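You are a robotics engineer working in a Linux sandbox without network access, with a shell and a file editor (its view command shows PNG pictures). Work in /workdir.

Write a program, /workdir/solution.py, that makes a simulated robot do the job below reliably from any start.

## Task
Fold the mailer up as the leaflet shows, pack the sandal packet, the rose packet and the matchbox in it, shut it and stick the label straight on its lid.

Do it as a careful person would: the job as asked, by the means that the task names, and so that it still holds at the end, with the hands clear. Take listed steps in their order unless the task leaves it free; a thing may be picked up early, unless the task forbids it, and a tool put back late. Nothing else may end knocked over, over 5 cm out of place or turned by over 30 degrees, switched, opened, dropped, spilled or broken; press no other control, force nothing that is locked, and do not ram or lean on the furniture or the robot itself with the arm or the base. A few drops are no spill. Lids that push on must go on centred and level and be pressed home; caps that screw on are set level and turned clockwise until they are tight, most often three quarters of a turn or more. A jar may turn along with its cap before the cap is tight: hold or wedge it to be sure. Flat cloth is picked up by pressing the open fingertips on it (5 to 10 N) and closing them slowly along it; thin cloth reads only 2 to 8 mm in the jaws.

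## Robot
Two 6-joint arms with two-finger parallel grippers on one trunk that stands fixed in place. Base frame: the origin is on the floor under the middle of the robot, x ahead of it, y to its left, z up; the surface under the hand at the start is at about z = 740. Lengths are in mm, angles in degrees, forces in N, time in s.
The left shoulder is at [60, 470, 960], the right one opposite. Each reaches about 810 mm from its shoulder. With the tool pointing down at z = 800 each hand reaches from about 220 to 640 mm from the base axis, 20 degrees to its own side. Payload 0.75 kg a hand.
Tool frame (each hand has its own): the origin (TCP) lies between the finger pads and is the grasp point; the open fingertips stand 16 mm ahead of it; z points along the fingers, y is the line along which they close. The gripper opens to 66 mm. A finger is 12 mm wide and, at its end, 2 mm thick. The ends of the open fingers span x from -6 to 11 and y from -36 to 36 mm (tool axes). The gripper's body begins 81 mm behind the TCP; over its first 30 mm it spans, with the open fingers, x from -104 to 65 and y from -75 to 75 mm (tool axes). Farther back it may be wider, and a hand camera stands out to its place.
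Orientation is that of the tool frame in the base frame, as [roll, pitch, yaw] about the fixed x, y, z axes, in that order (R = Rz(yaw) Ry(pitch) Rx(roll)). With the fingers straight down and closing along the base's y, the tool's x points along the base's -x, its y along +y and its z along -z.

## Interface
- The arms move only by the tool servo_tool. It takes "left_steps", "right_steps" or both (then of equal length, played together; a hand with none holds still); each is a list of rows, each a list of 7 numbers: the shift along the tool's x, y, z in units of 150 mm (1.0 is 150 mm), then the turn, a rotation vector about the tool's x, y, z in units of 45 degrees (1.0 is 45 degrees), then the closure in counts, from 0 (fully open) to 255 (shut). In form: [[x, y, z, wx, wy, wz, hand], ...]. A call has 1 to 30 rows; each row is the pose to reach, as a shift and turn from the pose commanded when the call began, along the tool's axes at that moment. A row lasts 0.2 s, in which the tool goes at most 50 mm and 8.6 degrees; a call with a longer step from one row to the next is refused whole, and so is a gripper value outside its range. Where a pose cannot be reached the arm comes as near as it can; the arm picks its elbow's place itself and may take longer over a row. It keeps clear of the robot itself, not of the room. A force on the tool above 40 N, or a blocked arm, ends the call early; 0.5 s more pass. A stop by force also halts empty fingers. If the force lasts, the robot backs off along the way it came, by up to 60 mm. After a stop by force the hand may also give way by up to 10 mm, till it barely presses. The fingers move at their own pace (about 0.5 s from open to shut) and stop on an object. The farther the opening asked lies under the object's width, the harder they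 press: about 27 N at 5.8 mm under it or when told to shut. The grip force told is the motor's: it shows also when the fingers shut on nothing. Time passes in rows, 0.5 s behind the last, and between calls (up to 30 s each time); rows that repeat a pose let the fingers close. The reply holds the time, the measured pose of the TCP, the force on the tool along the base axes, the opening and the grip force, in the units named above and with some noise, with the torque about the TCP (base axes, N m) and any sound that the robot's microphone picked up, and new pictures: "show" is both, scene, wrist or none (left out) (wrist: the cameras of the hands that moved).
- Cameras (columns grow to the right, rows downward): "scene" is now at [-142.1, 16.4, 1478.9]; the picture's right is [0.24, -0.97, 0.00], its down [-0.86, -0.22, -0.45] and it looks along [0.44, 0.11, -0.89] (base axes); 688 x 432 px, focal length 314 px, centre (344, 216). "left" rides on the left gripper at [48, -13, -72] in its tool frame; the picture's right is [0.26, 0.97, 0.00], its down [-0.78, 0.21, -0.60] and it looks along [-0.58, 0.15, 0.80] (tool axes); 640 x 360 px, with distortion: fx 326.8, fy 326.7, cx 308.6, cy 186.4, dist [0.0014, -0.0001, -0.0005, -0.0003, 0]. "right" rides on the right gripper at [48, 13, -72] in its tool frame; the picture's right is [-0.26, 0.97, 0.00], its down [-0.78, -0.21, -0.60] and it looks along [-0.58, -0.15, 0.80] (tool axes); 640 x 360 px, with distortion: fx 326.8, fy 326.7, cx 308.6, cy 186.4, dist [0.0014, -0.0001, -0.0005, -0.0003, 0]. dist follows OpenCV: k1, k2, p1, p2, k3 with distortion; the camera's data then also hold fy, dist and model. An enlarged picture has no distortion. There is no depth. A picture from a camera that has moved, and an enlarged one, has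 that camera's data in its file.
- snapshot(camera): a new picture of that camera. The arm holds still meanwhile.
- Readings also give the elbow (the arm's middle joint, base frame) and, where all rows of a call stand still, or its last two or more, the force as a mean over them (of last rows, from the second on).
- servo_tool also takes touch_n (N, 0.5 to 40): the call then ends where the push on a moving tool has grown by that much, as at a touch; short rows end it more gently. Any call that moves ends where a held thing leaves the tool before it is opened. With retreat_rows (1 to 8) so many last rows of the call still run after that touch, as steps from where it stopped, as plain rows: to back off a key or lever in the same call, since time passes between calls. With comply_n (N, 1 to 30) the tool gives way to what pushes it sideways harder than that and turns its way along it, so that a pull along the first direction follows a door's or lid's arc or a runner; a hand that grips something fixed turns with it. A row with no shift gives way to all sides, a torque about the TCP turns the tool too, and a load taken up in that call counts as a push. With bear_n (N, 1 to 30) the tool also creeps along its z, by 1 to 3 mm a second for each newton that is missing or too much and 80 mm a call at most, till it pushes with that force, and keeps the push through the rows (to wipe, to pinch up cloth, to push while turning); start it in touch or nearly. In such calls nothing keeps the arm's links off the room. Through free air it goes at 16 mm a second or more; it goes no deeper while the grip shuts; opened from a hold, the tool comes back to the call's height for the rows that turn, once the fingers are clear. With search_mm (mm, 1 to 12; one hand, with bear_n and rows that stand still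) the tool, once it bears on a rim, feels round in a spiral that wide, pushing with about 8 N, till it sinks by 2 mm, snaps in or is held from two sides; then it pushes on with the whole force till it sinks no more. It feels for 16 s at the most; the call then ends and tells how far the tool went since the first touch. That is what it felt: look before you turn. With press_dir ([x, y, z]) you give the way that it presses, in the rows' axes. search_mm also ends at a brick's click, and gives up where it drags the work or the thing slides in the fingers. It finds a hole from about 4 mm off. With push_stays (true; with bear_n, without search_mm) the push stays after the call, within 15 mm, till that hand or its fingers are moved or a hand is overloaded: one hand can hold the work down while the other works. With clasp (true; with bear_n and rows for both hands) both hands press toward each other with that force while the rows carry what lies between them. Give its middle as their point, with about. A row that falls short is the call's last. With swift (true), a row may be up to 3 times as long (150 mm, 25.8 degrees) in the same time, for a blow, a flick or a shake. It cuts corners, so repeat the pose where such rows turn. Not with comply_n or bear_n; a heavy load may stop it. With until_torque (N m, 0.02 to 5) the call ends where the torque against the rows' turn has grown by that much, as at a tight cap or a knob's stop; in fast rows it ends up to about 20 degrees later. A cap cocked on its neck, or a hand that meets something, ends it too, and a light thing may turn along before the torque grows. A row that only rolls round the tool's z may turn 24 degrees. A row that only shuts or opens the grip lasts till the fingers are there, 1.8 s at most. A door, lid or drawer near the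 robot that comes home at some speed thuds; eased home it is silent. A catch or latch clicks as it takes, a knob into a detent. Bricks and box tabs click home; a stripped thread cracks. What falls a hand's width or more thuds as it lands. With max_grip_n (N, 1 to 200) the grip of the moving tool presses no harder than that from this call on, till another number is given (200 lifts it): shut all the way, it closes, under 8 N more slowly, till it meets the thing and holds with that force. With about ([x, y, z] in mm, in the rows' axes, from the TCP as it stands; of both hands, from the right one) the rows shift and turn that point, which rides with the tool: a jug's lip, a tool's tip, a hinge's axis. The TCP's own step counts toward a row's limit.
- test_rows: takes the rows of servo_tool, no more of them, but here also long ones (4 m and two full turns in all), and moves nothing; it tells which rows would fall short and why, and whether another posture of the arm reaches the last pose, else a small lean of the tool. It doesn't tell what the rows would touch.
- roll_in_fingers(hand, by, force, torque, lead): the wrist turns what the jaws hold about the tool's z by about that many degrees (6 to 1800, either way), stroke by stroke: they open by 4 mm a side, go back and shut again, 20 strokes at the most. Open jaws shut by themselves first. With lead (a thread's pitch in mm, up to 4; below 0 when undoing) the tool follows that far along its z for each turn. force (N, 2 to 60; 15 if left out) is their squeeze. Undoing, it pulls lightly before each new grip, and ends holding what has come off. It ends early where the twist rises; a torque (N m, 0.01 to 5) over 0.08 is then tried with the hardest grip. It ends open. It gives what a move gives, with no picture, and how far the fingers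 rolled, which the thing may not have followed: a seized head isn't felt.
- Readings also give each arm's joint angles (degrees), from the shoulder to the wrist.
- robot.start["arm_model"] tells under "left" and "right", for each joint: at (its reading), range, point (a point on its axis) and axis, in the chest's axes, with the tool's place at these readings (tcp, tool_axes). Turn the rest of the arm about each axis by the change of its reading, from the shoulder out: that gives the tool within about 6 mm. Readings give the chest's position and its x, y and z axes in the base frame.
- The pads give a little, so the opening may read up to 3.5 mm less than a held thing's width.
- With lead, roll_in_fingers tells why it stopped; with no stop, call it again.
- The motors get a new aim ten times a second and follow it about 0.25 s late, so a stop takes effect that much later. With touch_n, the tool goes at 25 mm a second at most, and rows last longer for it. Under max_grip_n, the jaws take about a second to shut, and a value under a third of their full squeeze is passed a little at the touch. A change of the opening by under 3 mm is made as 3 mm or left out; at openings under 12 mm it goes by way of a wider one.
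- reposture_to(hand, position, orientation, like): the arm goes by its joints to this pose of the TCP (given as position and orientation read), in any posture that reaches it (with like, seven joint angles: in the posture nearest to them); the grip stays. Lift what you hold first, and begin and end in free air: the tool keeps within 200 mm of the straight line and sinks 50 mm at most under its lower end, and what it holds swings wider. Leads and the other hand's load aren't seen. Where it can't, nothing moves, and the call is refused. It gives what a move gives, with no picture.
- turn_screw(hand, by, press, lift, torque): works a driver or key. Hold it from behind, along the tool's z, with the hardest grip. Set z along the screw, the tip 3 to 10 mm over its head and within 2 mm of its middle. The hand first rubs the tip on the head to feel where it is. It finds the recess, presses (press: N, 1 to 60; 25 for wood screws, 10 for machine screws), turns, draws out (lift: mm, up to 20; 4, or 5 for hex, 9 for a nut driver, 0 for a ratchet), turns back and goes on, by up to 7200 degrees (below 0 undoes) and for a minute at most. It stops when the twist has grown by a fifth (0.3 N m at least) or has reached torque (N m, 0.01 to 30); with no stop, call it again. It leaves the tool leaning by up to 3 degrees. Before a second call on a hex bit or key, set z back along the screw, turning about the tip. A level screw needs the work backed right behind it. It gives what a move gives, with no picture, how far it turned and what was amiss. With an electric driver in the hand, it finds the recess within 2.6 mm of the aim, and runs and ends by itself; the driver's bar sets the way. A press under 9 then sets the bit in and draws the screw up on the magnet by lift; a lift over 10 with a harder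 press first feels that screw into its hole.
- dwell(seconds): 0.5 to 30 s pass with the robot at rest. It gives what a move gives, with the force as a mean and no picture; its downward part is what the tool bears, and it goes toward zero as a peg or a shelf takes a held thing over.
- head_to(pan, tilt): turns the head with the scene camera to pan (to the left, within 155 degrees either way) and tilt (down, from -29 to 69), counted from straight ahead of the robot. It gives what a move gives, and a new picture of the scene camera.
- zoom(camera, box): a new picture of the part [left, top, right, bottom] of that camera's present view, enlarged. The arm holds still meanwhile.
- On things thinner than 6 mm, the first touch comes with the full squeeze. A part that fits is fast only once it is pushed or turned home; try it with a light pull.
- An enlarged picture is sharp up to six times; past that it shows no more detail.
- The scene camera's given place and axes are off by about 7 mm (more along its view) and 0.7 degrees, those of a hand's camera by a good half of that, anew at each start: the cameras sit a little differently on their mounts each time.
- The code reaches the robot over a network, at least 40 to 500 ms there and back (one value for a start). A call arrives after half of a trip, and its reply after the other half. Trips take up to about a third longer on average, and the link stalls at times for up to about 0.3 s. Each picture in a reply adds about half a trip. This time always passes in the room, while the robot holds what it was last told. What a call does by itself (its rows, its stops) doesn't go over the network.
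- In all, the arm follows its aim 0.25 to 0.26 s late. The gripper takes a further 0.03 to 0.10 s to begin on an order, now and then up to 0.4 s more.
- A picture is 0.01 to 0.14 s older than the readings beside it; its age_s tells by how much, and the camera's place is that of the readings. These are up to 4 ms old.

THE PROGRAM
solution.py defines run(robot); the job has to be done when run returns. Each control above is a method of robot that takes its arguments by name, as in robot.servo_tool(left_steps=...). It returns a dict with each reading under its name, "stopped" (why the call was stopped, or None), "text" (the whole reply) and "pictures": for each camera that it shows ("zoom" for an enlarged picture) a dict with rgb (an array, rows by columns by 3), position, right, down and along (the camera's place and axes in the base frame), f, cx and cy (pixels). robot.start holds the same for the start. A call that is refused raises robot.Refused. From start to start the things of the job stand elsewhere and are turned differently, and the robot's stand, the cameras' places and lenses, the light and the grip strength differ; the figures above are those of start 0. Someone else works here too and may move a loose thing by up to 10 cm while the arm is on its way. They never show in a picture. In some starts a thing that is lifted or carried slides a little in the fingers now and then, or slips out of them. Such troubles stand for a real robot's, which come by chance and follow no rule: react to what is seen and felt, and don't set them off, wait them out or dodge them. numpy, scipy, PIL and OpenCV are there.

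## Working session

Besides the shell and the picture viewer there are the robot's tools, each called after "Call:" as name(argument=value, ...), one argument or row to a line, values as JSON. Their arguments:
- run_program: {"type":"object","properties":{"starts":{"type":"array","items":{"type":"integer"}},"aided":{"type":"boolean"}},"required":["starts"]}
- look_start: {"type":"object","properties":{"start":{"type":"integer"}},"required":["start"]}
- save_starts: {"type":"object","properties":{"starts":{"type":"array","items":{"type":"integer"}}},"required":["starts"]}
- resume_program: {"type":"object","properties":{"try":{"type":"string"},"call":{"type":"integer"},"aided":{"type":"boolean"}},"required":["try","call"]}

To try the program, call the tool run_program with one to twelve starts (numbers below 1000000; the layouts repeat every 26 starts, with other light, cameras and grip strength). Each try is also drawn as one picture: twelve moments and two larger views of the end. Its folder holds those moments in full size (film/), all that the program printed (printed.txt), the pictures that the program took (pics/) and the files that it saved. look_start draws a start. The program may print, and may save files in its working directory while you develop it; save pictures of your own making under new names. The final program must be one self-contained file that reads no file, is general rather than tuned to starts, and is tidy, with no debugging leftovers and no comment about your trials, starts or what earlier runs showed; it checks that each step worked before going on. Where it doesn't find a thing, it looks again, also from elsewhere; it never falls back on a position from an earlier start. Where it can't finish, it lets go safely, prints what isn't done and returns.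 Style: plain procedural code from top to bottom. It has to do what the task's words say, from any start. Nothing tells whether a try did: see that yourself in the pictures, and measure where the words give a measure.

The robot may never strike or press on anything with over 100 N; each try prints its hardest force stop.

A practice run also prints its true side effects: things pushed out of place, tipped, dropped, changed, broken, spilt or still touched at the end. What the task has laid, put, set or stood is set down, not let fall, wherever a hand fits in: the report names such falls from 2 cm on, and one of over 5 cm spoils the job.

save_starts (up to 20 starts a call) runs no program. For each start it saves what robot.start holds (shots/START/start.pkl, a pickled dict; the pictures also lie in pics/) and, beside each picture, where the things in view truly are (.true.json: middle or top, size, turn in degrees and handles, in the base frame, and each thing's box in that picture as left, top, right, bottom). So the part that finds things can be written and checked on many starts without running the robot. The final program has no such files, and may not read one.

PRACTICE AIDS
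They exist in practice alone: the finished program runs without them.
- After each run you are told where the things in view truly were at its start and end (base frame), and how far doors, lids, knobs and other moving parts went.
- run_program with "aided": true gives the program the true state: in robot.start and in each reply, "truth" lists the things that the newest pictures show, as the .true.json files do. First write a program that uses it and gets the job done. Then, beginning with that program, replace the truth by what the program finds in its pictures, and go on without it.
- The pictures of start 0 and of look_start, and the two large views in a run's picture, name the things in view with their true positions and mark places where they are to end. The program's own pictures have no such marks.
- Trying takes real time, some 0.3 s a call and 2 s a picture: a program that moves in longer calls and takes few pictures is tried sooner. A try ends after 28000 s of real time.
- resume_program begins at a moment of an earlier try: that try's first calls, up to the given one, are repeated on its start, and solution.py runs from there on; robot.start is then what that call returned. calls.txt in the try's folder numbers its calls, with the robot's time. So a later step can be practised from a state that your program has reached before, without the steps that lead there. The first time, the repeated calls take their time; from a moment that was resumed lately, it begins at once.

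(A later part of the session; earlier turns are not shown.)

Call:
run_program(
  starts=[13,1,6,16],
  aided=true,
)

```text
start 13: the program ran to its end; ended at 358 s after 135 calls; force stops 0; side effects: none; picture: runs/067_start13/film.png
truly, at the start (base frame, mm): mailer middle [345.0, -61.0, 741.0], turned -97.0 degrees; sandal packet middle [479.0, -261.0, 751.0], turned 126.0 degrees; mailer inside top [349.0, -62.0, 742.0], turned -97.0 degrees; rose packet middle [578.0, -277.0, 751.0], turned -85.0 degrees; matchbox middle [311.0, -288.0, 748.0], turned -100.0 degrees; label middle [575.0, 231.0, 815.0], turned -82.0 degrees; mailer right inner wall middle [326.0, -222.0, 741.0], turned to 0.0 degrees (shut 90.0, open 0.0); mailer right wall top middle [329.0, -197.0, 741.0], turned to -0.0 degrees (shut 90.0, open 0.0); mailer right outer wall middle [332.0, -170.0, 741.0], turned to -0.0 degrees (shut 90.0, open 0.0); mailer right back ear middle [405.0, -174.0, 741.0], turned to 0.0 degrees (shut 90.0, open 0.0); green pot middle [330.0, -360.0, 762.0], turned -90.0 degrees; mailer right front ear middle [260.0, -157.0, 741.0], turned to -0.0 degrees (shut 90.0, open 0.0); mailer right lid wing middle [483.0, -173.0, 741.0], turned to 0.0 degrees (shut 90.0, open 0.0); mailer back wall middle [419.0, -70.0, 741.0], turned to -0.0 degrees (shut 90.0, open 0.0); mailer front wall middle [271.0, -52.0, 741.0], turned to 0.0 degrees (shut 90.0, open 0.0); mailer left front ear middle [284.0, 52.0, 741.0], turned to -0.0 degrees (shut 90.0, open 0.0)
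truly, at the end (base frame, mm): mailer middle [379.0, -26.0, 741.0], turned -112.0 degrees; sandal packet middle [479.0, -261.0, 751.0], turned 126.0 degrees; mailer inside top [383.0, -27.0, 742.0], turned -112.0 degrees; rose packet middle [578.0, -277.0, 751.0], turned -85.0 degrees; matchbox middle [311.0, -288.0, 748.0], turned -100.0 degrees; label middle [575.0, 231.0, 815.0], turned -82.0 degrees; purple pot middle [330.0, -436.0, 762.0], turned -90.0 degrees; green pot middle [330.0, -360.0, 762.0], turned -90.0 degrees; red pot middle [330.0, -512.0, 762.0], turned -90.0 degrees; yellow pot middle [330.0, -588.0, 762.0], turned -90.0 degrees; short divider middle [515.0, -431.0, 761.0], turned 0.0 degrees; short divider middle [515.0, -395.0, 761.0], turned 0.0 degrees; long divider middle [515.0, -359.0, 761.0], turned 0.0 degrees; mailer right lid wing middle [434.0, -150.0, 830.0], turned to 0.2 degrees (shut 90.0, open 0.0); mailer right inner wall middle [319.0, -176.0, 742.0], turned to 0.8 degrees (shut 90.0, open 0.0); gift box middle [515.0, -590.0, 777.0], turned -90.0 degrees
truly, parts that move: mailer right inner wall turns from 90 (shut) to 0 (open) degrees: 0 at the start, 0 to 0.9 on the way, 0.8 at the end; mailer right wall top turns from 90 (shut) to 0 (open) degrees: -0 at the start, -0 to 1.3 on the way, 1 at the end; mailer right outer wall turns from 90 (shut) to 0 (open) degrees: -0 at the start, -0.5 to 2.1 on the way, 0.3 at the end; mailer right back ear turns from 90 (shut) to 0 (open) degrees: 0 at the start, 0 to 0.6 on the way, 0.6 at the end; mailer right front ear turns from 90 (shut) to 0 (open) degrees: -0 at the start, -9.8 to -0 on the way, -1.1 at the end; mailer right lid wing turns from 90 (shut) to 0 (open) degrees: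 0 at the start, 0 to 0.2 on the way, 0.2 at the end; mailer back wall turns from 90 (shut) to 0 (open) degrees: -0 at the start, -0 to 101.5 on the way, 62.7 at the end; mailer front wall turns from 90 (shut) to 0 (open) degrees: 0 at the start, -7.2 to 98.7 on the way, 57.5 at the end
FAILED the front and back walls do not stand

start 1: the program ran to its end; ended at 251 s after 113 calls; force stops 0; side effects: none; picture: runs/067_start1/film.png
truly, at the start (base frame, mm): mailer middle [351.0, -5.0, 741.0], turned -79.0 degrees; sandal packet middle [302.0, -263.0, 751.0], turned 172.0 degrees; mailer inside top [354.0, -5.0, 742.0], turned -79.0 degrees; rose packet middle [577.0, -246.0, 751.0], turned 127.0 degrees; matchbox middle [412.0, -234.0, 748.0], turned 70.0 degrees; label middle [487.0, 286.0, 815.0], turned -90.0 degrees; mailer left outer wall middle [329.0, 103.0, 741.0], turned to -0.0 degrees (shut 90.0, open 0.0); mailer left wall top middle [324.0, 128.0, 741.0], turned to -0.0 degrees (shut 90.0, open 0.0); mailer left back ear middle [402.0, 112.0, 741.0], turned to 0.0 degrees (shut 90.0, open 0.0); mailer left front ear middle [258.0, 84.0, 741.0], turned to -0.0 degrees (shut 90.0, open 0.0); mailer left inner wall middle [319.0, 154.0, 741.0], turned to 0.0 degrees (shut 90.0, open 0.0); mailer back wall middle [424.0, 9.0, 741.0], turned to -0.0 degrees (shut 90.0, open 0.0); mailer front wall middle [277.0, -20.0, 741.0], turned to 0.0 degrees (shut 90.0, open 0.0); mailer left lid wing middle [480.0, 117.0, 741.0], turned to 0.0 degrees (shut 90.0, open 0.0); mailer lid middle [497.0, 23.0, 741.0], turned to -0.0 degrees (shut 90.0, open 0.0); mailer right outer wall middle [372.0, -113.0, 741.0], turned to -0.0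 degrees (shut 90.0, open 0.0)
truly, at the end (base frame, mm): mailer middle [348.0, -13.0, 741.0], turned -86.0 degrees; sandal packet middle [485.0, -289.0, 751.0], turned -60.0 degrees; mailer inside top [352.0, -13.0, 742.0], turned -86.0 degrees; rose packet middle [577.0, -246.0, 751.0], turned 127.0 degrees; matchbox middle [412.0, -234.0, 748.0], turned 70.0 degrees; label middle [487.0, 286.0, 815.0], turned -90.0 degrees; purple pot middle [330.0, -436.0, 762.0], turned -90.0 degrees; green pot middle [330.0, -360.0, 762.0], turned -90.0 degrees; red pot middle [330.0, -512.0, 762.0], turned -90.0 degrees; yellow pot middle [330.0, -588.0, 762.0], turned -90.0 degrees; short divider middle [515.0, -395.0, 761.0], turned 0.0 degrees; long divider middle [515.0, -359.0, 761.0], turned 0.0 degrees; label feeder middle [530.0, 286.0, 777.0], turned -90.0 degrees; mailer right inner wall middle [358.0, -174.0, 741.0], turned to -0.0 degrees (shut 90.0, open 0.0); mailer left inner wall middle [338.0, 149.0, 741.0], turned to 0.0 degrees (shut 90.0, open 0.0); gift box middle [515.0, -590.0, 777.0], turned -90.0 degrees
truly, parts that move: mailer left outer wall turns from 90 (shut) to 0 (open) degrees: -0 at the start, -0 to -0 on the way, 0 at the end; mailer left wall top turns from 90 (shut) to 0 (open) degrees: -0 at the start, -0 to -0 on the way, 0 at the end; mailer left back ear turns from 90 (shut) to 0 (open) degrees: 0 at the start, 0 to 0 on the way, 0 at the end; mailer left front ear turns from 90 (shut) to 0 (open) degrees: -0 at the start, -0 to -0 on the way, 0 at the end; mailer left inner wall turns from 90 (shut) to 0 (open) degrees: 0 at the start, 0 to 0 on the way, 0 at the end; mailer back wall turns from 90 (shut) to 0 (open) degrees: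 -0 at the start, -0 to -0 on the way, -0 at the end; mailer front wall turns from 90 (shut) to 0 (open) degrees: 0 at the start, 0 to 0 on the way, 0 at the end; mailer left lid wing turns from 90 (shut) to 0 (open) degrees: 0 at the start, 0 to 0 on the way, 0 at the end
FAILED the blank could not be brought to the work pose

start 6: the program ran to its end; ended at 287 s after 128 calls; force stops 0; side effects: none; picture: runs/067_start6/film.png
truly, at the start (base frame, mm): mailer middle [382.0, 90.0, 741.0], turned 20.0 degrees; sandal packet middle [494.0, -81.0, 751.0], turned 177.0 degrees; mailer inside top [380.0, 93.0, 742.0], turned 20.0 degrees; rose packet middle [574.0, -190.0, 751.0], turned 76.0 degrees; matchbox middle [570.0, 10.0, 748.0], turned -131.0 degrees; label middle [451.0, 284.0, 815.0], turned -86.0 degrees; mailer left front ear middle [308.0, -15.0, 741.0], turned to -0.0 degrees (shut 90.0, open 0.0); mailer back wall middle [356.0, 160.0, 741.0], turned to 0.0 degrees (shut 90.0, open 0.0); mailer left back ear middle [258.0, 123.0, 741.0], turned to 0.0 degrees (shut 90.0, open 0.0); mailer lid middle [331.0, 230.0, 741.0], turned to 0.0 degrees (shut 90.0, open 0.0); mailer left lid wing middle [241.0, 199.0, 741.0], turned to -0.0 degrees (shut 90.0, open 0.0); mailer front wall middle [407.0, 19.0, 741.0], turned to 0.0 degrees (shut 90.0, open 0.0); mailer left outer wall middle [278.0, 52.0, 741.0], turned to -0.0 degrees (shut 90.0, open 0.0); mailer left wall top middle [254.0, 43.0, 741.0], turned to 0.0 degrees (shut 90.0, open 0.0); mailer left inner wall middle [229.0, 35.0, 741.0], turned to 0.0 degrees (shut 90.0, open 0.0); mailer tuck flap middle [308.0, 296.0, 741.0], turned to -0.0 degrees (shut 90.0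, open 0.0)
truly, at the end (base frame, mm): mailer middle [382.0, 90.0, 741.0], turned 20.0 degrees; sandal packet middle [379.0, -377.0, 751.0], turned 0.0 degrees; mailer inside top [380.0, 93.0, 742.0], turned 20.0 degrees; rose packet middle [604.0, -258.0, 751.0], turned 120.0 degrees; matchbox middle [509.0, -28.0, 748.0], turned -131.0 degrees; label middle [451.0, 284.0, 815.0], turned -86.0 degrees; purple pot middle [280.0, -386.0, 762.0], turned -90.0 degrees; red pot middle [280.0, -462.0, 762.0], turned -90.0 degrees; green pot middle [280.0, -310.0, 762.0], turned -90.0 degrees; yellow pot middle [280.0, -538.0, 762.0], turned -90.0 degrees; mailer tuck flap middle [308.0, 296.0, 741.0], turned to -0.0 degrees (shut 90.0, open 0.0); short divider middle [468.0, -381.0, 761.0], turned 0.0 degrees; short divider middle [465.0, -345.0, 761.0], turned 0.0 degrees; long divider middle [465.0, -309.0, 761.0], turned 0.0 degrees; gift box middle [465.0, -540.0, 777.0], turned -90.0 degrees; mailer lid middle [331.0, 230.0, 741.0], turned to 0.0 degrees (shut 90.0, open 0.0)
truly, parts that move: mailer left front ear turns from 90 (shut) to 0 (open) degrees: -0 at the start, -0 to -0 on the way, -0 at the end; mailer back wall turns from 90 (shut) to 0 (open) degrees: 0 at the start, 0 to 0 on the way, 0 at the end; mailer left back ear turns from 90 (shut) to 0 (open) degrees: 0 at the start, 0 to 0 on the way, 0 at the end; mailer lid turns from 90 (shut) to 0 (open) degrees: 0 at the start, 0 to 0 on the way, 0 at the end; mailer left lid wing turns from 90 (shut) to 0 (open) degrees: -0 at the start, -0 to -0 on the way, -0 at the end; mailer front wall turns from 90 (shut) to 0 (open) degrees: 0 at the start, 0 to 0 on the way, 0 at the end; mailer left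 outer wall turns from 90 (shut) to 0 (open) degrees: -0 at the start, -0 to -0 on the way, -0 at the end; mailer left wall top turns from 90 (shut) to 0 (open) degrees: 0 at the start, 0 to 0 on the way, 0 at the end
FAILED the goods could not be cleared away

start 16: the program ran to its end; ended at 427 s after 160 calls; force stops 0; side effects: none; picture: runs/067_start16/film.png
truly, at the start (base frame, mm): mailer middle [355.0, -1.0, 741.0], turned -90.0 degrees; sandal packet middle [400.0, -175.0, 753.0], turned 66.0 degrees; mailer inside top [359.0, -1.0, 742.0], turned -90.0 degrees; rose packet middle [493.0, -201.0, 751.0], turned 85.0 degrees; matchbox middle [536.0, -114.0, 750.0], turned -117.0 degrees; label middle [435.0, 296.0, 815.0], turned -66.0 degrees; mailer left wall top middle [355.0, 136.0, 741.0], turned to -0.0 degrees (shut 90.0, open 0.0); mailer left inner wall middle [354.0, 161.0, 741.0], turned to -0.0 degrees (shut 90.0, open 0.0); mailer left outer wall middle [355.0, 109.0, 741.0], turned to -0.0 degrees (shut 90.0, open 0.0); mailer left front ear middle [281.0, 104.0, 741.0], turned to -0.0 degrees (shut 90.0, open 0.0); mailer left back ear middle [428.0, 105.0, 741.0], turned to 0.0 degrees (shut 90.0, open 0.0); mailer right inner wall middle [357.0, -163.0, 741.0], turned to -0.0 degrees (shut 90.0, open 0.0); mailer right wall top middle [356.0, -137.0, 741.0], turned to -0.0 degrees (shut 90.0, open 0.0); mailer right outer wall middle [356.0, -111.0, 741.0], turned to -0.0 degrees (shut 90.0, open 0.0); mailer right front ear middle [283.0, -106.0, 741.0], turned to -0.0 degrees (shut 90.0, open 0.0); mailer front wall middle [281.0, -1.0, 741.0], turned to -0.0 degrees (shut 90.0, open 0.0)
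truly, at the end (base frame, mm): mailer middle [374.0, -21.0, 741.0], turned -108.0 degrees; sandal packet middle [401.0, -260.0, 751.0], turned -61.0 degrees; mailer inside top [378.0, -22.0, 742.0], turned -108.0 degrees; rose packet middle [493.0, -201.0, 751.0], turned 85.0 degrees; matchbox middle [611.0, -287.0, 748.0], turned -60.0 degrees; label middle [435.0, 296.0, 815.0], turned -66.0 degrees; purple pot middle [280.0, -386.0, 762.0], turned -90.0 degrees; red pot middle [280.0, -462.0, 762.0], turned -90.0 degrees; green pot middle [280.0, -310.0, 762.0], turned -90.0 degrees; yellow pot middle [280.0, -538.0, 762.0], turned -90.0 degrees; short divider middle [465.0, -381.0, 761.0], turned 0.0 degrees; short divider middle [465.0, -345.0, 761.0], turned 0.0 degrees; label feeder middle [474.0, 314.0, 777.0], turned -66.0 degrees; long divider middle [465.0, -309.0, 761.0], turned 0.0 degrees; gift box middle [465.0, -540.0, 777.0], turned -90.0 degrees; mailer right lid wing middle [438.0, -141.0, 829.0], turned to 0.2 degrees (shut 90.0, open 0.0)
truly, parts that move: mailer left wall top turns from 90 (shut) to 0 (open) degrees: -0 at the start, -0.1 to -0 on the way, -0.1 at the end; mailer left inner wall turns from 90 (shut) to 0 (open) degrees: -0 at the start, -0 to -0 on the way, -0 at the end; mailer left outer wall turns from 90 (shut) to 0 (open) degrees: -0 at the start, -0.6 to 0.1 on the way, 0.1 at the end; mailer left front ear turns from 90 (shut) to 0 (open) degrees: -0 at the start, -0 to -0 on the way, 0 at the end; mailer left back ear turns from 90 (shut) to 0 (open) degrees: 0 at the start, 0 to 0 on the way, 0 at the end; mailer right inner wall turns from 90 (shut) to 0 (open) degrees: -0 at the start, -0 to 0.8 on the way, 0.8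 at the end; mailer right wall top turns from 90 (shut) to 0 (open) degrees: -0 at the start, -0 to 1.3 on the way, 1.1 at the end; mailer right outer wall turns from 90 (shut) to 0 (open) degrees: -0 at the start, -0.6 to 2.2 on the way, 0.2 at the end
FAILED the front and back walls do not stand
```

```bash
cd /workdir && ls runs | tail -8 && for d in runs/067_start13 runs/067_start16; do echo == $d; cat $d/notes.txt | cut -c1-220; done; wc -l src/*.py
```

```text
066_start16
066_start20
066_start5
066_start6
067_start1
067_start13
067_start16
067_start6
== runs/067_start13
[24] calibrated [6, 6] 0.31 [351.2 -58.3 -96.4] {'left': array([ 1.5, -0.2,  0.4, -2.2, -0.5, -1.1]), 'right': array([-0.2, -0.1,  0.1,  2.2, -2.9, -0.6])}
[25] look [0.96] [351.5 -58.3 -96.4] 
[27] label [0.99] [578.5 234.5  98. ] err [ 3.5  3.5 -0. ]
[29] sandal packet [1.0] [ 485.8 -256.9  126.2] err [6.8 4.1 0.2]
[31] rose packet [1.0] [ 585.2 -272.5   94.5] err [ 7.2  4.5 -0.5]
[33] matchbox [0.71] [ 318.7 -284.3   79.2] err [ 7.7  3.7 -0.8]
[34] == checkpoint seen [345, -61, 741] y-97 t0 oR=0 tR=0 iR=0
[34] route [351.5 -58.3 -96.4] [352. -12. -90.] 18.46
[44] look [0.94] [357.3 -14.5 -92.9] 
[44] slid [351.5 -58.3 -96.4] [352. -12. -90.] [ 5.3 -2.5 -2.9]
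[45] sandal packet [1.0] [ 485.9 -256.8  -53.7] err [6.9 4.2 0.3]
[46] rose packet [1.0] [ 585.2 -272.5  -85.5] err [ 7.2  4.5 -0.5]
[47] matchbox [0.84] [ 318.7 -284.3 -100.7] err [ 7.7  3.7 -0.7]
[47] route [357.3 -14.5 -92.9] [352. -12. -90.] 18.46
[47] == checkpoint set [351, -17, 741] y-93 t0 tR=0 iR=0
[50] l tip [-35.1 -76.7   0.8] lag [ 0.1  1.  -0.1] F [-4.6 -3.2 17.4] o56.5
[52] pry 51.5 51.0 50.2 5.1
[52]   pry l tip [-35.2 -72.2  10.8] lag [ 0.1  0.7 -0.6] F [-10.1  -6.6  17.9] o50.2
[58] look [0.95] [358.7 -15.1 -92.8] front=8?
[61] l tip [-36.2 -74.7   0.9] lag [ 1.2 -0.8 -0.2] F [-3.1 -1.9 16. ] o56.0
[63] pry 51.07 52.2 49.6 6.0
[63]   pry l tip [-36.3 -69.3  14.1] lag [ 1.3 -1.3 -0.4] F [-12.4  -7.6  19.1] o49.6
[69] look [0.95] [363.1 -16.  -92.8] front=16?
[69] == checkpoint pried [356, -19, 741] y-93 t0 tR=0 iR=0
[75]   raise_front_wall l tip [-32.1 -21.6  40.2] lag [-1.6 -1.3 -3.2] F [-6.7 -8.8  4. ] o65.9
[76]   raise_front_wall l tip [-31.4 -54.5  24.1] lag [-3.6  1.5  0.6] F [14.4  9.4 -5.4] o1.0
[83]   crease_back_wall l tip [-33.5 118.2 106.2] lag [-1.4 -1.3  1.8] F [ -8.7 -17.7   3. ] o1.0
[94]   crease_front_wall l tip [-29.3 -22.   27.6] lag [-5.7 11.5 -1.6] F [ -8.5 -13.5   7.2] o41.3
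[101] look [0.93] [370.  -14.2 -97. ] front=54? back=63?
[107]   raise_front_wall l tip [-34.5 -20.4  39. ] lag [ 0.8 -2.5 -2. ] F [ -7.6 -10.5   4.2] o65.9
[108]   raise_front_wall l tip [-32.3 -54.8  23.4] lag [-2.7  1.7  1.3] F [12.6 11.5 -6.2] o1.0
[110]   crease_front_wall l tip [-29.8 -17.2  26.5] lag [-5.2  6.8 -0.4] F [ -7.9 -13.7   7.9] o41.3
[117] look [0.78, 0.9] [ 378.   -17.9 -103.9] front=56? back=63?
[123]   raise_front_wall l tip [-34.8 -20.3  38.8] lag [ 1.2 -2.5 -1.7] F [ -6.1 -11.4   2.3] o65.9
[124]   raise_front_wall l tip [-31.1 -55.9  23. ] lag [-3.9  2.7  1.7] F [11.1 11.8 -4.8] o1.0
[126]   crease_front_wall l tip [-30.7 -15.5  27.8] lag [-4.3  5.1 -1.7] F [ -6.8 -14.9   7.4] o41.3
[133] look [0.78, 0.89] [ 385.5  -22.9 -111.4] front=57? back=63?
[134] end [379, -26, 741] y-112 t0 iR=1 wR=0
[135] FAILED the front and back walls do not stand
== runs/067_start16
[24] calibrated [6, 6] 0.34 [353.2   0.  -89.7] {'left': array([-1.1,  0.7, -0.8,  3.5,  1.3, -1.3]), 'right': array([ 0.3,  0.3, -0.2, -0.8,  0.8, -0.3])}
[25] look [0.86] [353.4   0.1 -89.7] 
[27] label [1.0] [432.7 296.5 113.7] err [-2.3  0.5 -0.3]
[29] sandal packet [1.0] [ 397.5 -174.3   66.3] err [-2.5  0.7  0.3]
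[31] rose packet [1.0] [ 490.  -200.4   84.6] err [-3.   0.6 -0.4]
[33] matchbox [0.99] [ 534.  -112.9   63. ] err [-2.   1.1  0. ]
[34] == checkpoint seen [355, -1, 741] y-90 t0 
[34] route [353.4   0.1 -89.7] [352. -12. -90.] 23.67
[34] aside matchbox [ 534.  -112.9 -117. ] (0, 5, 0) [ 610. -290.  -60.]
[36]   hover matchbox [0.97] [-1.3 -0.9  0.1]
[38] matchbox r tip [114.3 178.9   2.3] lag [-0.2  1.   5.7] F [-7.9 10.6  4.4] o36.5 8.1
[43] matchbox r tip [289.4 252.5   4.2] lag [1.9 2.3 3.8] F [-0.4  1.9  3.5] o36.5
[47] matchbox [0.96] [ 606.8 -285.6  -61.2] err [-4.2  1.4 -1.2]
[47] aside sandal packet [ 397.5 -174.3 -113.7] (0, 0, 0) [ 400. -260.  120.]
[49]   hover sandal packet [1.0] [-2.7 -1.2 -0.7]
[51] sandal packet r tip [175.3  41.1   7. ] lag [-0.7  1.9  1.1] F [ 1.4 -0.9  4.9] o37.0 7.5
[55] sandal packet r tip [260.3  44.2   7.4] lag [-0.   1.   0.6] F [-1.3  1.3  3.9] o37.0
[59] sandal packet [1.0] [ 397.5 -259.1  118.5] err [-3.5  0.9 -0.5]
[69] look [0.95] [352.2 -11.  -90.5] 
[69] slid [353.4   0.1 -89.7] [352. -12. -90.] [ 0.2  1.  -0.5]
[70] sandal packet [1.0] [ 397.5 -259.1  -61.6] err [-3.5  0.9 -0.6]
[71] rose packet [1.0] [ 490.  -200.4  -95.4] err [-3.   0.6 -0.4]
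[72] matchbox [0.93] [ 606.9 -285.7  -62.2] err [-4.1  1.3 -2.2]
[72] route [352.2 -11.  -90.5] [352. -12. -90.] 23.67
[72] == checkpoint set [354, -12, 741] y-90 t0 
[75] l tip [-37.1 -73.6  -0.3] lag [ 2.1 -2.   1. ] F [ 4.7  3.6 18.5] o56.5
[77] pry 51.5 53.0 51.8 8.0
[77]   pry l tip [-37.  -72.5   9.9] lag [1.8 0.1 0.6] F [-8.2 -6.1 17.4] o51.8
[83] look [0.95] [351.3 -11.5 -90.4] front=8?
[86] l tip [-37.  -73.2  -0. ] lag [ 1.9 -2.2  0.8] F [ 4.3  2.8 18.7] o54.8
[88] pry 51.0 52.0 50.0 5.9
[88]   pry l tip [-37.  -70.1  12.9] lag [ 1.8 -0.3  0.8] F [-11.6  -8.8  18.7] o50.0
[94] look [0.95] [351.4 -12.3 -90.4] front=20?
[94] == checkpoint pried [353, -13, 741] y-90 t0 
[100]   raise_front_wall l tip [-34.2 -21.6  38.9] lag [ 0.4 -1.3 -1.8] F [-6.6 -9.1  2.8] o66.0
[101]   raise_front_wall l tip [-34.4 -53.4  23.2] lag [-0.6  0.3  1.4] F [13.9  8.8 -5.3] o1.0
[108]   crease_back_wall l tip [-33.2 115.4 106.7] lag [-1.8  1.6  1.2] F [ -7.3 -15.5   3.8] o1.0
[119]   crease_front_wall l tip [-31.7 -19.5  26.4] lag [-3.4  9.1 -0.4] F [ -7.  -13.2   6.6] o40.8
[126] look [0.59, 0.56] [353.3 -12.7 -95.6] ERR[-7.2  0.3 -0.9] front=61? back=53?
[132]   raise_front_wall l tip [-35.2 -19.8  39.7] lag [ 1.5 -2.9 -2.7] F [-6.5 -9.5  3.8] o66.0
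[133]   raise_front_wall l tip [-35.9 -50.1  22.7] lag [ 0.9 -2.8  2. ] F [10.8  9.3 -7.1] o1.0
[135]   crease_front_wall l tip [-32.  -16.8  24.9] lag [-3.2  6.4  1.1] F [ -6.5 -13.4   5.7] o40.8
[142] look [0.62, 0.62] [ 359.4  -15.4 -102. ] ERR[-7.   0.5 -0.3] front=61? back=53?
[148]   raise_front_wall l tip [-36.  -19.   39.3] lag [ 2.2 -3.8 -2.2] F [ -6.3 -11.1   2.6] o66.0
[149]   raise_front_wall l tip [-34.6 -51.   22.2] lag [-0.5 -2.   2.5] F [11.4 12.4 -6.4] o1.0
[151]   crease_front_wall l tip [-31.7 -17.   24.7] lag [-3.3  6.6  1.2] F [ -5.9 -13.3   6.5] o40.8
[158] look [0.58, 0.59] [ 364.9  -18.  -108. ] ERR[-7.6  1.9 -0.3] front=61? back=53?
[159] end [374, -21, 741] y-108 t0 wR=0
[160] FAILED the front and back walls do not stand
  285 src/10_base.py
   58 src/15_box.py
  249 src/20_see.py
  150 src/22_track.py
   74 src/24_things.py
   46 src/25_hand.py
  161 src/26_room.py
  304 src/30_fold.py
  110 src/40_pack.py
  164 src/45_room.py
  145 src/50_shut.py
   58 src/60_label.py
   59 src/70_job.py
 1863 total
```

```bash
cd /workdir && cat src/10_base.py src/15_box.py
```

```text
import itertools
import re

import cv2
import numpy as np
from scipy.ndimage import map_coordinates
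from scipy.optimize import least_squares
from scipy.spatial import cKDTree
from scipy.spatial.transform import Rotation

HANDS = ("left", "right")
SIDE = {"left": 1, "right": -1}
TABLE = 740.0
CARD = 1.5
UP = np.array([0.0, 0.0, 1.0])
OPEN, SHUT = 0, 255
TIP = np.array([2.5, 0.0, 16.0])
UPPER_ARM, UPPER_ARM_LEAN, FOREARM, HAND = 305.9, 11.31, 300.0, 199.7
JOINT_LOW = np.array([-172, -100, 6, -170, -100, -171])
JOINT_HIGH = np.array([172, 68, 174, 170, 122, 171])
TOOL_IN_ARM = np.array([[0.0, 0, 1], [0, 1, 0], [-1, 0, 0]])

STIFFNESS = np.array([1.2, 4.6, 4.0, 1.2, 2.0, 0.15])
LAG_MIDDLE = np.array([0.0, -0.45, 0.25, 0.0, -0.3, 0.0])
LAG_SWING = np.array([0.17, 0.68, 0.45, 0.25, 0.25, 0.3])

S = {}


class Failed(Exception):
    """A step of the job could not be done."""


# ---------------------------------------------------------------- geometry

def vec(*a):
    return np.array(a, float)


def unit(v):
    return np.asarray(v, float) / np.linalg.norm(v)


def sin(a):
    return np.sin(np.radians(a))


def cos(a):
    return np.cos(np.radians(a))


def tan(a):
    return np.tan(np.radians(a))


def atan2(y, x):
    return np.degrees(np.arctan2(y, x))


def wrap(a, period=360):
    return (a + period / 2) % period - period / 2


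def rx(a):
    return np.array([[1, 0, 0], [0, cos(a), -sin(a)], [0, sin(a), cos(a)]])


def ry(a):
    return np.array([[cos(a), 0, sin(a)], [0, 1, 0], [-sin(a), 0, cos(a)]])


def rz(a):
    return np.array([[cos(a), -sin(a), 0], [sin(a), cos(a), 0], [0, 0, 1]])


def turn(w):
    return cv2.Rodrigues(np.radians(np.asarray(w, float)))[0]


def turn_of(R):
    return Rotation.from_matrix(R).as_rotvec(degrees=True)


def tool_axes(along, closing):
    """Tool orientation with the fingers along one direction, closing as near as can be along another."""
    z = unit(along)
    y = unit(closing - z * np.dot(closing, z))
    return np.column_stack([np.cross(y, z), y, z])


# ---------------------------------------------------------------- arm kinematics

def shoulder(hand):
    return vec(60, 470 * SIDE[hand], 960)


def forward(hand, q):
    """TCP pose for the joints: waist, shoulder, elbow, forearm roll, wrist pitch, wrist roll."""
    waist = rz(q[0])
    fore = waist @ ry(q[1] + q[2] - 90)
    R = fore @ rx(q[3]) @ ry(q[4]) @ rx(q[5]) @ TOOL_IN_ARM
    elbow = shoulder(hand) + waist @ ry(q[1] + UPPER_ARM_LEAN) @ UP * UPPER_ARM
    return elbow + fore[:, 0] * FOREARM + R[:, 2] * HAND, R


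def inverse(hand, p, R):
    """Joints for a TCP pose, with the elbow up and the wrist bent down."""
    w = p - R[:, 2] * HAND - shoulder(hand)
    d = np.linalg.norm(w)
    at_shoulder = np.degrees(np.arccos(np.clip((UPPER_ARM**2 + d * d - FOREARM**2) / (2 * UPPER_ARM * d), -1, 1)))
    at_elbow = np.degrees(np.arccos(np.clip((UPPER_ARM**2 + FOREARM**2 - d * d) / (2 * UPPER_ARM * FOREARM), -1, 1)))
    q0 = atan2(w[1], w[0])
    q1 = atan2(np.hypot(w[0], w[1]), w[2]) - at_shoulder - UPPER_ARM_LEAN
    q2 = 180 - at_elbow + UPPER_ARM_LEAN
    M = (rz(q0) @ ry(q1 + q2 - 90)).T @ R @ TOOL_IN_ARM.T
    return vec(q0, q1, q2, atan2(M[1, 0], -M[2, 0]), atan2(np.hypot(M[1, 0], M[2, 0]), M[0, 0]), atan2(M[0, 1], M[0, 2]))


def read_pose(reply, hand):
    angles = reply[hand + "_orientation"]
    return vec(*reply[hand + "_position"]), Rotation.from_euler("xyz", angles, degrees=True).as_matrix()


def read_joints(reply, hand):
    return inverse(hand, *read_pose(reply, hand))


def pose_of(hand):
    """Where the TCP truly is."""
    return forward(hand, read_joints(S["reply"], hand) + S["offset"][hand])


def aim_of(hand):
    """Where the TCP is truly told to be."""
    return forward(hand, S["aim"][hand] + S["offset"][hand])


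def joints_for(hand, p, R):
    return inverse(hand, p, R) - S["offset"][hand]


def reachable(hand, p, R):
    q = joints_for(hand, p, R)
    bulk = p + np.array([(-82, 0, -100), (0, 55, -95), (0, -55, -95), (50, 0, -78)]) @ R.T
    off_plate = np.hypot(np.maximum(bulk[:, 0] - 190, 0), np.maximum(bulk[:, 2] - 830, 0)).min() > 36
    return bool(np.all(q > JOINT_LOW + 3) and np.all(q < JOINT_HIGH - 3) and q[2] > 22 and q[4] > 8 and off_plate)


# ---------------------------------------------------------------- moving

def begin(robot):
    S.update(robot=robot, reply=robot.start, offset={h: np.zeros(6) for h in HANDS}, grip={h: OPEN for h in HANDS},
             command={}, aim={}, push={}, heading={}, mount={}, box=vec(360, 0, -90), angles=dict.fromkeys(PANELS, 0.0),
             goods={}, clutter=np.zeros((0, 3)), carrying=None, clicks=0, locked=[], packed=[])
    for hand in HANDS:
        take_reading_as_aim(hand)


def take_reading_as_aim(hand):
    S["command"][hand] = S["aim"][hand] = read_joints(S["reply"], hand)
    S["push"][hand], S["heading"][hand] = np.zeros(3), np.zeros(6)


def wind_up(hand, q, push):
    """How far the soft joints must be told past their place for the fingertips to push with that force."""
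    if not push.any():
        return np.zeros(6)
    tips = [p + R @ TIP for p, R in (forward(hand, q + d) for d in np.vstack([np.zeros(6), np.eye(6) * 0.01]))]
    return (np.array(tips[1:]) - tips[0]) @ push / (1000 * np.radians(0.01)) / STIFFNESS


def led(hand, path):
    """Commands for rows: each joint is told ahead of its aim by what load, friction and weight hold it back."""
    before, heading, out = S["aim"][hand] + wind_up(hand, S["aim"][hand], S["push"][hand]), S["heading"][hand], []
    for q, grip, push in path:
        loaded = q + wind_up(hand, q, push)
        heading = np.clip(heading + (loaded - before) / 0.12, -1, 1)
        out.append(dict(command=loaded + LAG_MIDDLE + LAG_SWING * heading, grip=grip, aim=q, push=push, heading=heading))
        before = loaded
    return out


def paced(rows):
    """The hands' rows at equal length, with rows put in wherever a step is longer than the robot takes."""
    out, before = {hand: [] for hand in rows}, {hand: S["command"][hand] for hand in rows}
    for k in range(max(len(path) for path in rows.values())):
        now = {hand: path[min(k, len(path) - 1)] for hand, path in rows.items()}
        ends = [(forward(hand, before[hand]), forward(hand, now[hand]["command"])) for hand in rows]
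        parts = 1 + int(max(max(np.linalg.norm(b[0] - a[0]) / 46, np.linalg.norm(turn_of(a[1].T @ b[1])) / 8) for a, b in ends))
        for hand, row in now.items():
            out[hand] += [dict(row, command=q) for q in np.linspace(before[hand], row["command"], parts + 1)[1:]]
            before[hand] = row["command"]
    return out


def play(rows, show="none", **options):
    """Run rows of (joint aims, closure, push) for one hand or both. Returns why the robot stopped, or None.
    Card that leaves the fingers is no reason to stop."""
    rows = paced({hand: led(hand, path) for hand, path in rows.items()})
    while any(rows.values()):
        steps, count = {}, min(30, *map(len, rows.values()))
        for hand, path in rows.items():
            p0, R0 = forward(hand, S["command"][hand])
            steps[hand + "_steps"] = []
            for row in path[:count]:
                p, R = forward(hand, row["command"])
                steps[hand + "_steps"].append([float(x) for x in (*(R0.T @ (p - p0) / 150), *(turn_of(R0.T @ R) / 45), row["grip"])])
        reply = S["reply"] = S["robot"].servo_tool(show=show if count == len(path) else "none", **steps, **options)
        S["clicks"] += "click" in reply.get("heard", "")
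        why = reply["stopped"] or next((v for k, v in reply.items() if "out of reach" in k), None)
        in_row = re.search(r"in row (\d+)", reply["stopped"] or "")
        count = min(count, int(in_row[1])) if in_row else count
        for hand, path in rows.items():
            for name, value in path[count - 1].items():
                S[name][hand] = value
        rows = {hand: path[count:] for hand, path in rows.items()}
        if why:
            for hand in HANDS if reply["stopped"] else rows:
                S["command"][hand] = read_joints(reply, hand)
            for hand in set(HANDS) - set(rows):
                if reply["stopped"] and S["push"][hand].any():
                    play({hand: [(S["aim"][hand], S["grip"][hand], S["push"][hand] * share) for share in (0.5, 1, 1)]})
            if S["carrying"] or "left the tool" not in why:
                for hand in rows:
                    take_reading_as_aim(hand)
                return why
            rows = paced(rows)
    return None


def rows_through(hand, poses, step=20.0, grip=None, rest=0):
    """Rows that take the TCP along straight lines through true poses: (position, axes) or (position, axes, push)."""
    grip = S["grip"][hand] if grip is None else grip
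    (p0, R0), f0 = aim_of(hand), S["push"][hand]
    rows = []
    for p, R, *push in poses:
        w, f = turn_of(R0.T @ R), push[0] if push else np.zeros(3)
        n = int(max(np.linalg.norm(p - p0) / step, np.linalg.norm(w) / min(5.5, step * 0.7),
                    np.linalg.norm(f - f0) / 4, 0.5) + 0.999)
        for t in np.arange(1, n + 1) / n:
            rows.append((joints_for(hand, p0 + (p - p0) * t, R0 @ turn(w * t)), grip, f0 + (f - f0) * t))
        p0, R0, f0 = p, R, f
    return rows + rows[-1:] * rest


def rows_along(hand, path, grip=None, rest=0):
    """Rows that take the arm along a closely sampled path of joints, easing in and out."""
    grip = S["grip"][hand] if grip is None else grip
    poses = [forward(hand, q) for q in path]
    cost = np.cumsum([0] + [max(np.linalg.norm(b[0] - a[0]) / 42, np.linalg.norm(turn_of(a[1].T @ b[1])) / 7.2, 1e-6)
                            for a, b in zip(poses, poses[1:])])
    speeds = np.r_[0.5, np.ones(int(cost[-1])), 0.5, 0.2]
    rows = [(vec(*[np.interp(t, cost, joint) for joint in path.T]), grip, np.zeros(3))
            for t in np.cumsum(speeds) / speeds.sum() * cost[-1]]
    return rows + rows[-1:] * rest


def rows_swing(hand, p, R, grip=None, rest=0):
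    """Rows that take the arm to a true pose straight by its joints."""
    return rows_along(hand, np.linspace(S["aim"][hand], joints_for(hand, p, R), 20), grip, rest)


def parked(hand):
    return vec(290, 410 * SIDE[hand], 1040), tool_axes(-UP, vec(0, 1, 0))


# ---------------------------------------------------------------- cameras

def camera_of(picture):
    axes = np.column_stack([picture["right"], picture["down"], picture["along"]])
    return dict(picture, p=vec(*picture["position"]), R=Rotation.from_matrix(axes).as_matrix())


def project(cam, points):
    d = (points - cam["p"]) @ cam["R"]
    x, y = d[..., 0] / d[..., 2], d[..., 1] / d[..., 2]
    if cam.get("dist") is not None:
        k, r = cam["dist"], x * x + y * y
        s = 1 + k[0] * r + k[1] * r * r
        x, y = (x * s + 2 * k[2] * x * y + k[3] * (r + 2 * x * x), y * s + k[2] * (r + 2 * y * y) + 2 * k[3] * x * y)
    return np.stack([cam["cx"] - 0.5 + cam["f"] * x, cam["cy"] - 0.5 + cam.get("fy", cam["f"]) * y], -1)


def nudged(cam, x):
    return dict(cam, p=cam["p"] + x[:3], R=turn(x[3:]) @ cam["R"])


# ---------------------------------------------------------------- the mailer's shape
# Its own axes: x to its right, y from the front wall towards the lid, z up; the origin is its floor's middle.
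# Each panel has a parent, a point on its crease, the way it sticks out from there, and its outline, all in the flat blank.

def mirrored(half):
    return half + [(-x, y) for x, y in half[::-1]]


def list_panels():
    notch = [(-9, -92), (-4, -88.5), (4, -88.5), (9, -92)]
    panels = {
        "floor": (None, (0, 0), (0, 1), mirrored([(85.7, -51), (85.7, 51)])),
        "front": ("floor", (0, -51), (0, -1), mirrored([(11.2, -99), (83.3, -99), (83.3, -51)]) + notch),
        "back": ("floor", (0, 51), (0, 1), mirrored([(83.3, 51), (83.3, 99)])),
        "lid": ("back", (0, 99), (0, 1), mirrored([(78, 99), (78, 198)])),
        "tuck": ("lid", (0, 198), (0, 1), mirrored([(73, 198), (73, 223), (71.6, 232.4), (65.3, 239.3), (55, 241.3)]))}
    ear = [(83.3, 52.5), (127, 53.3), (130.3, 57), (130.3, 82), (105.5, 96), (83.3, 97.5)]
    inner = [(138.7, -49.4), (184.9, -46.3), (184.9, -9.5), (187.8, -9), (187.8, 9), (184.9, 9.5), (184.9, 46.3), (138.7, 49.4)]
    wing = [(78, 99), (80.3, 98.9), (90.7, 102.9), (100.8, 112.3), (109.5, 125.6), (117.5, 143), (117.5, 180.5), (78, 194)]
    for hand, s in SIDE.items():
        for name, parent, crease, outline in (
                ("front ear", "front", 83.3, [(x, -y) for x, y in ear[::-1]]), ("back ear", "back", 83.3, ear),
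                ("outer", "floor", 85.7, [(85.7, -52), (133.8, -52), (133.8, 52), (85.7, 52)]),
                ("top", hand + " outer", 133.8, [(133.8, -49.4), (138.7, -49.4), (138.7, 49.4), (133.8, 49.4)]),
                ("inner", hand + " top", 138.7, inner), ("wing", "lid", 78, wing)):
            panels[hand + " " + name] = (parent, (-s * crease, 0), (-s, 0), [(-s * x, y) for x, y in outline[::-s]])
    return panels


PANELS = list_panels()


def folded(name, angles, points):
    """Where points of a panel, given in the flat blank, lie in the mailer's axes with the creases at these angles."""
    points = np.asarray(points, float)
    while name != "floor":
        parent, crease, out, _ = PANELS[name]
        pivot = vec(*crease, CARD / 2)
        points = (points - pivot) @ turn(np.cross(vec(*out, 0), UP) * angles.get(name, 0.0)).T + pivot
        name = parent
    return points


def place(pose, points):
    """Points in the axes of a thing at pose (x, y, yaw), in the base frame; z counts from the table."""
    return np.asarray(points, float) @ rz(pose[2]).T + vec(pose[0], pose[1], TABLE)


def at(*point):
    """A point in the mailer's axes, in the base frame."""
    return place(S["box"], point)


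def way(*direction):
    """A direction in the mailer's axes, in the base frame."""
    return rz(S["box"][2]) @ vec(*direction)
```

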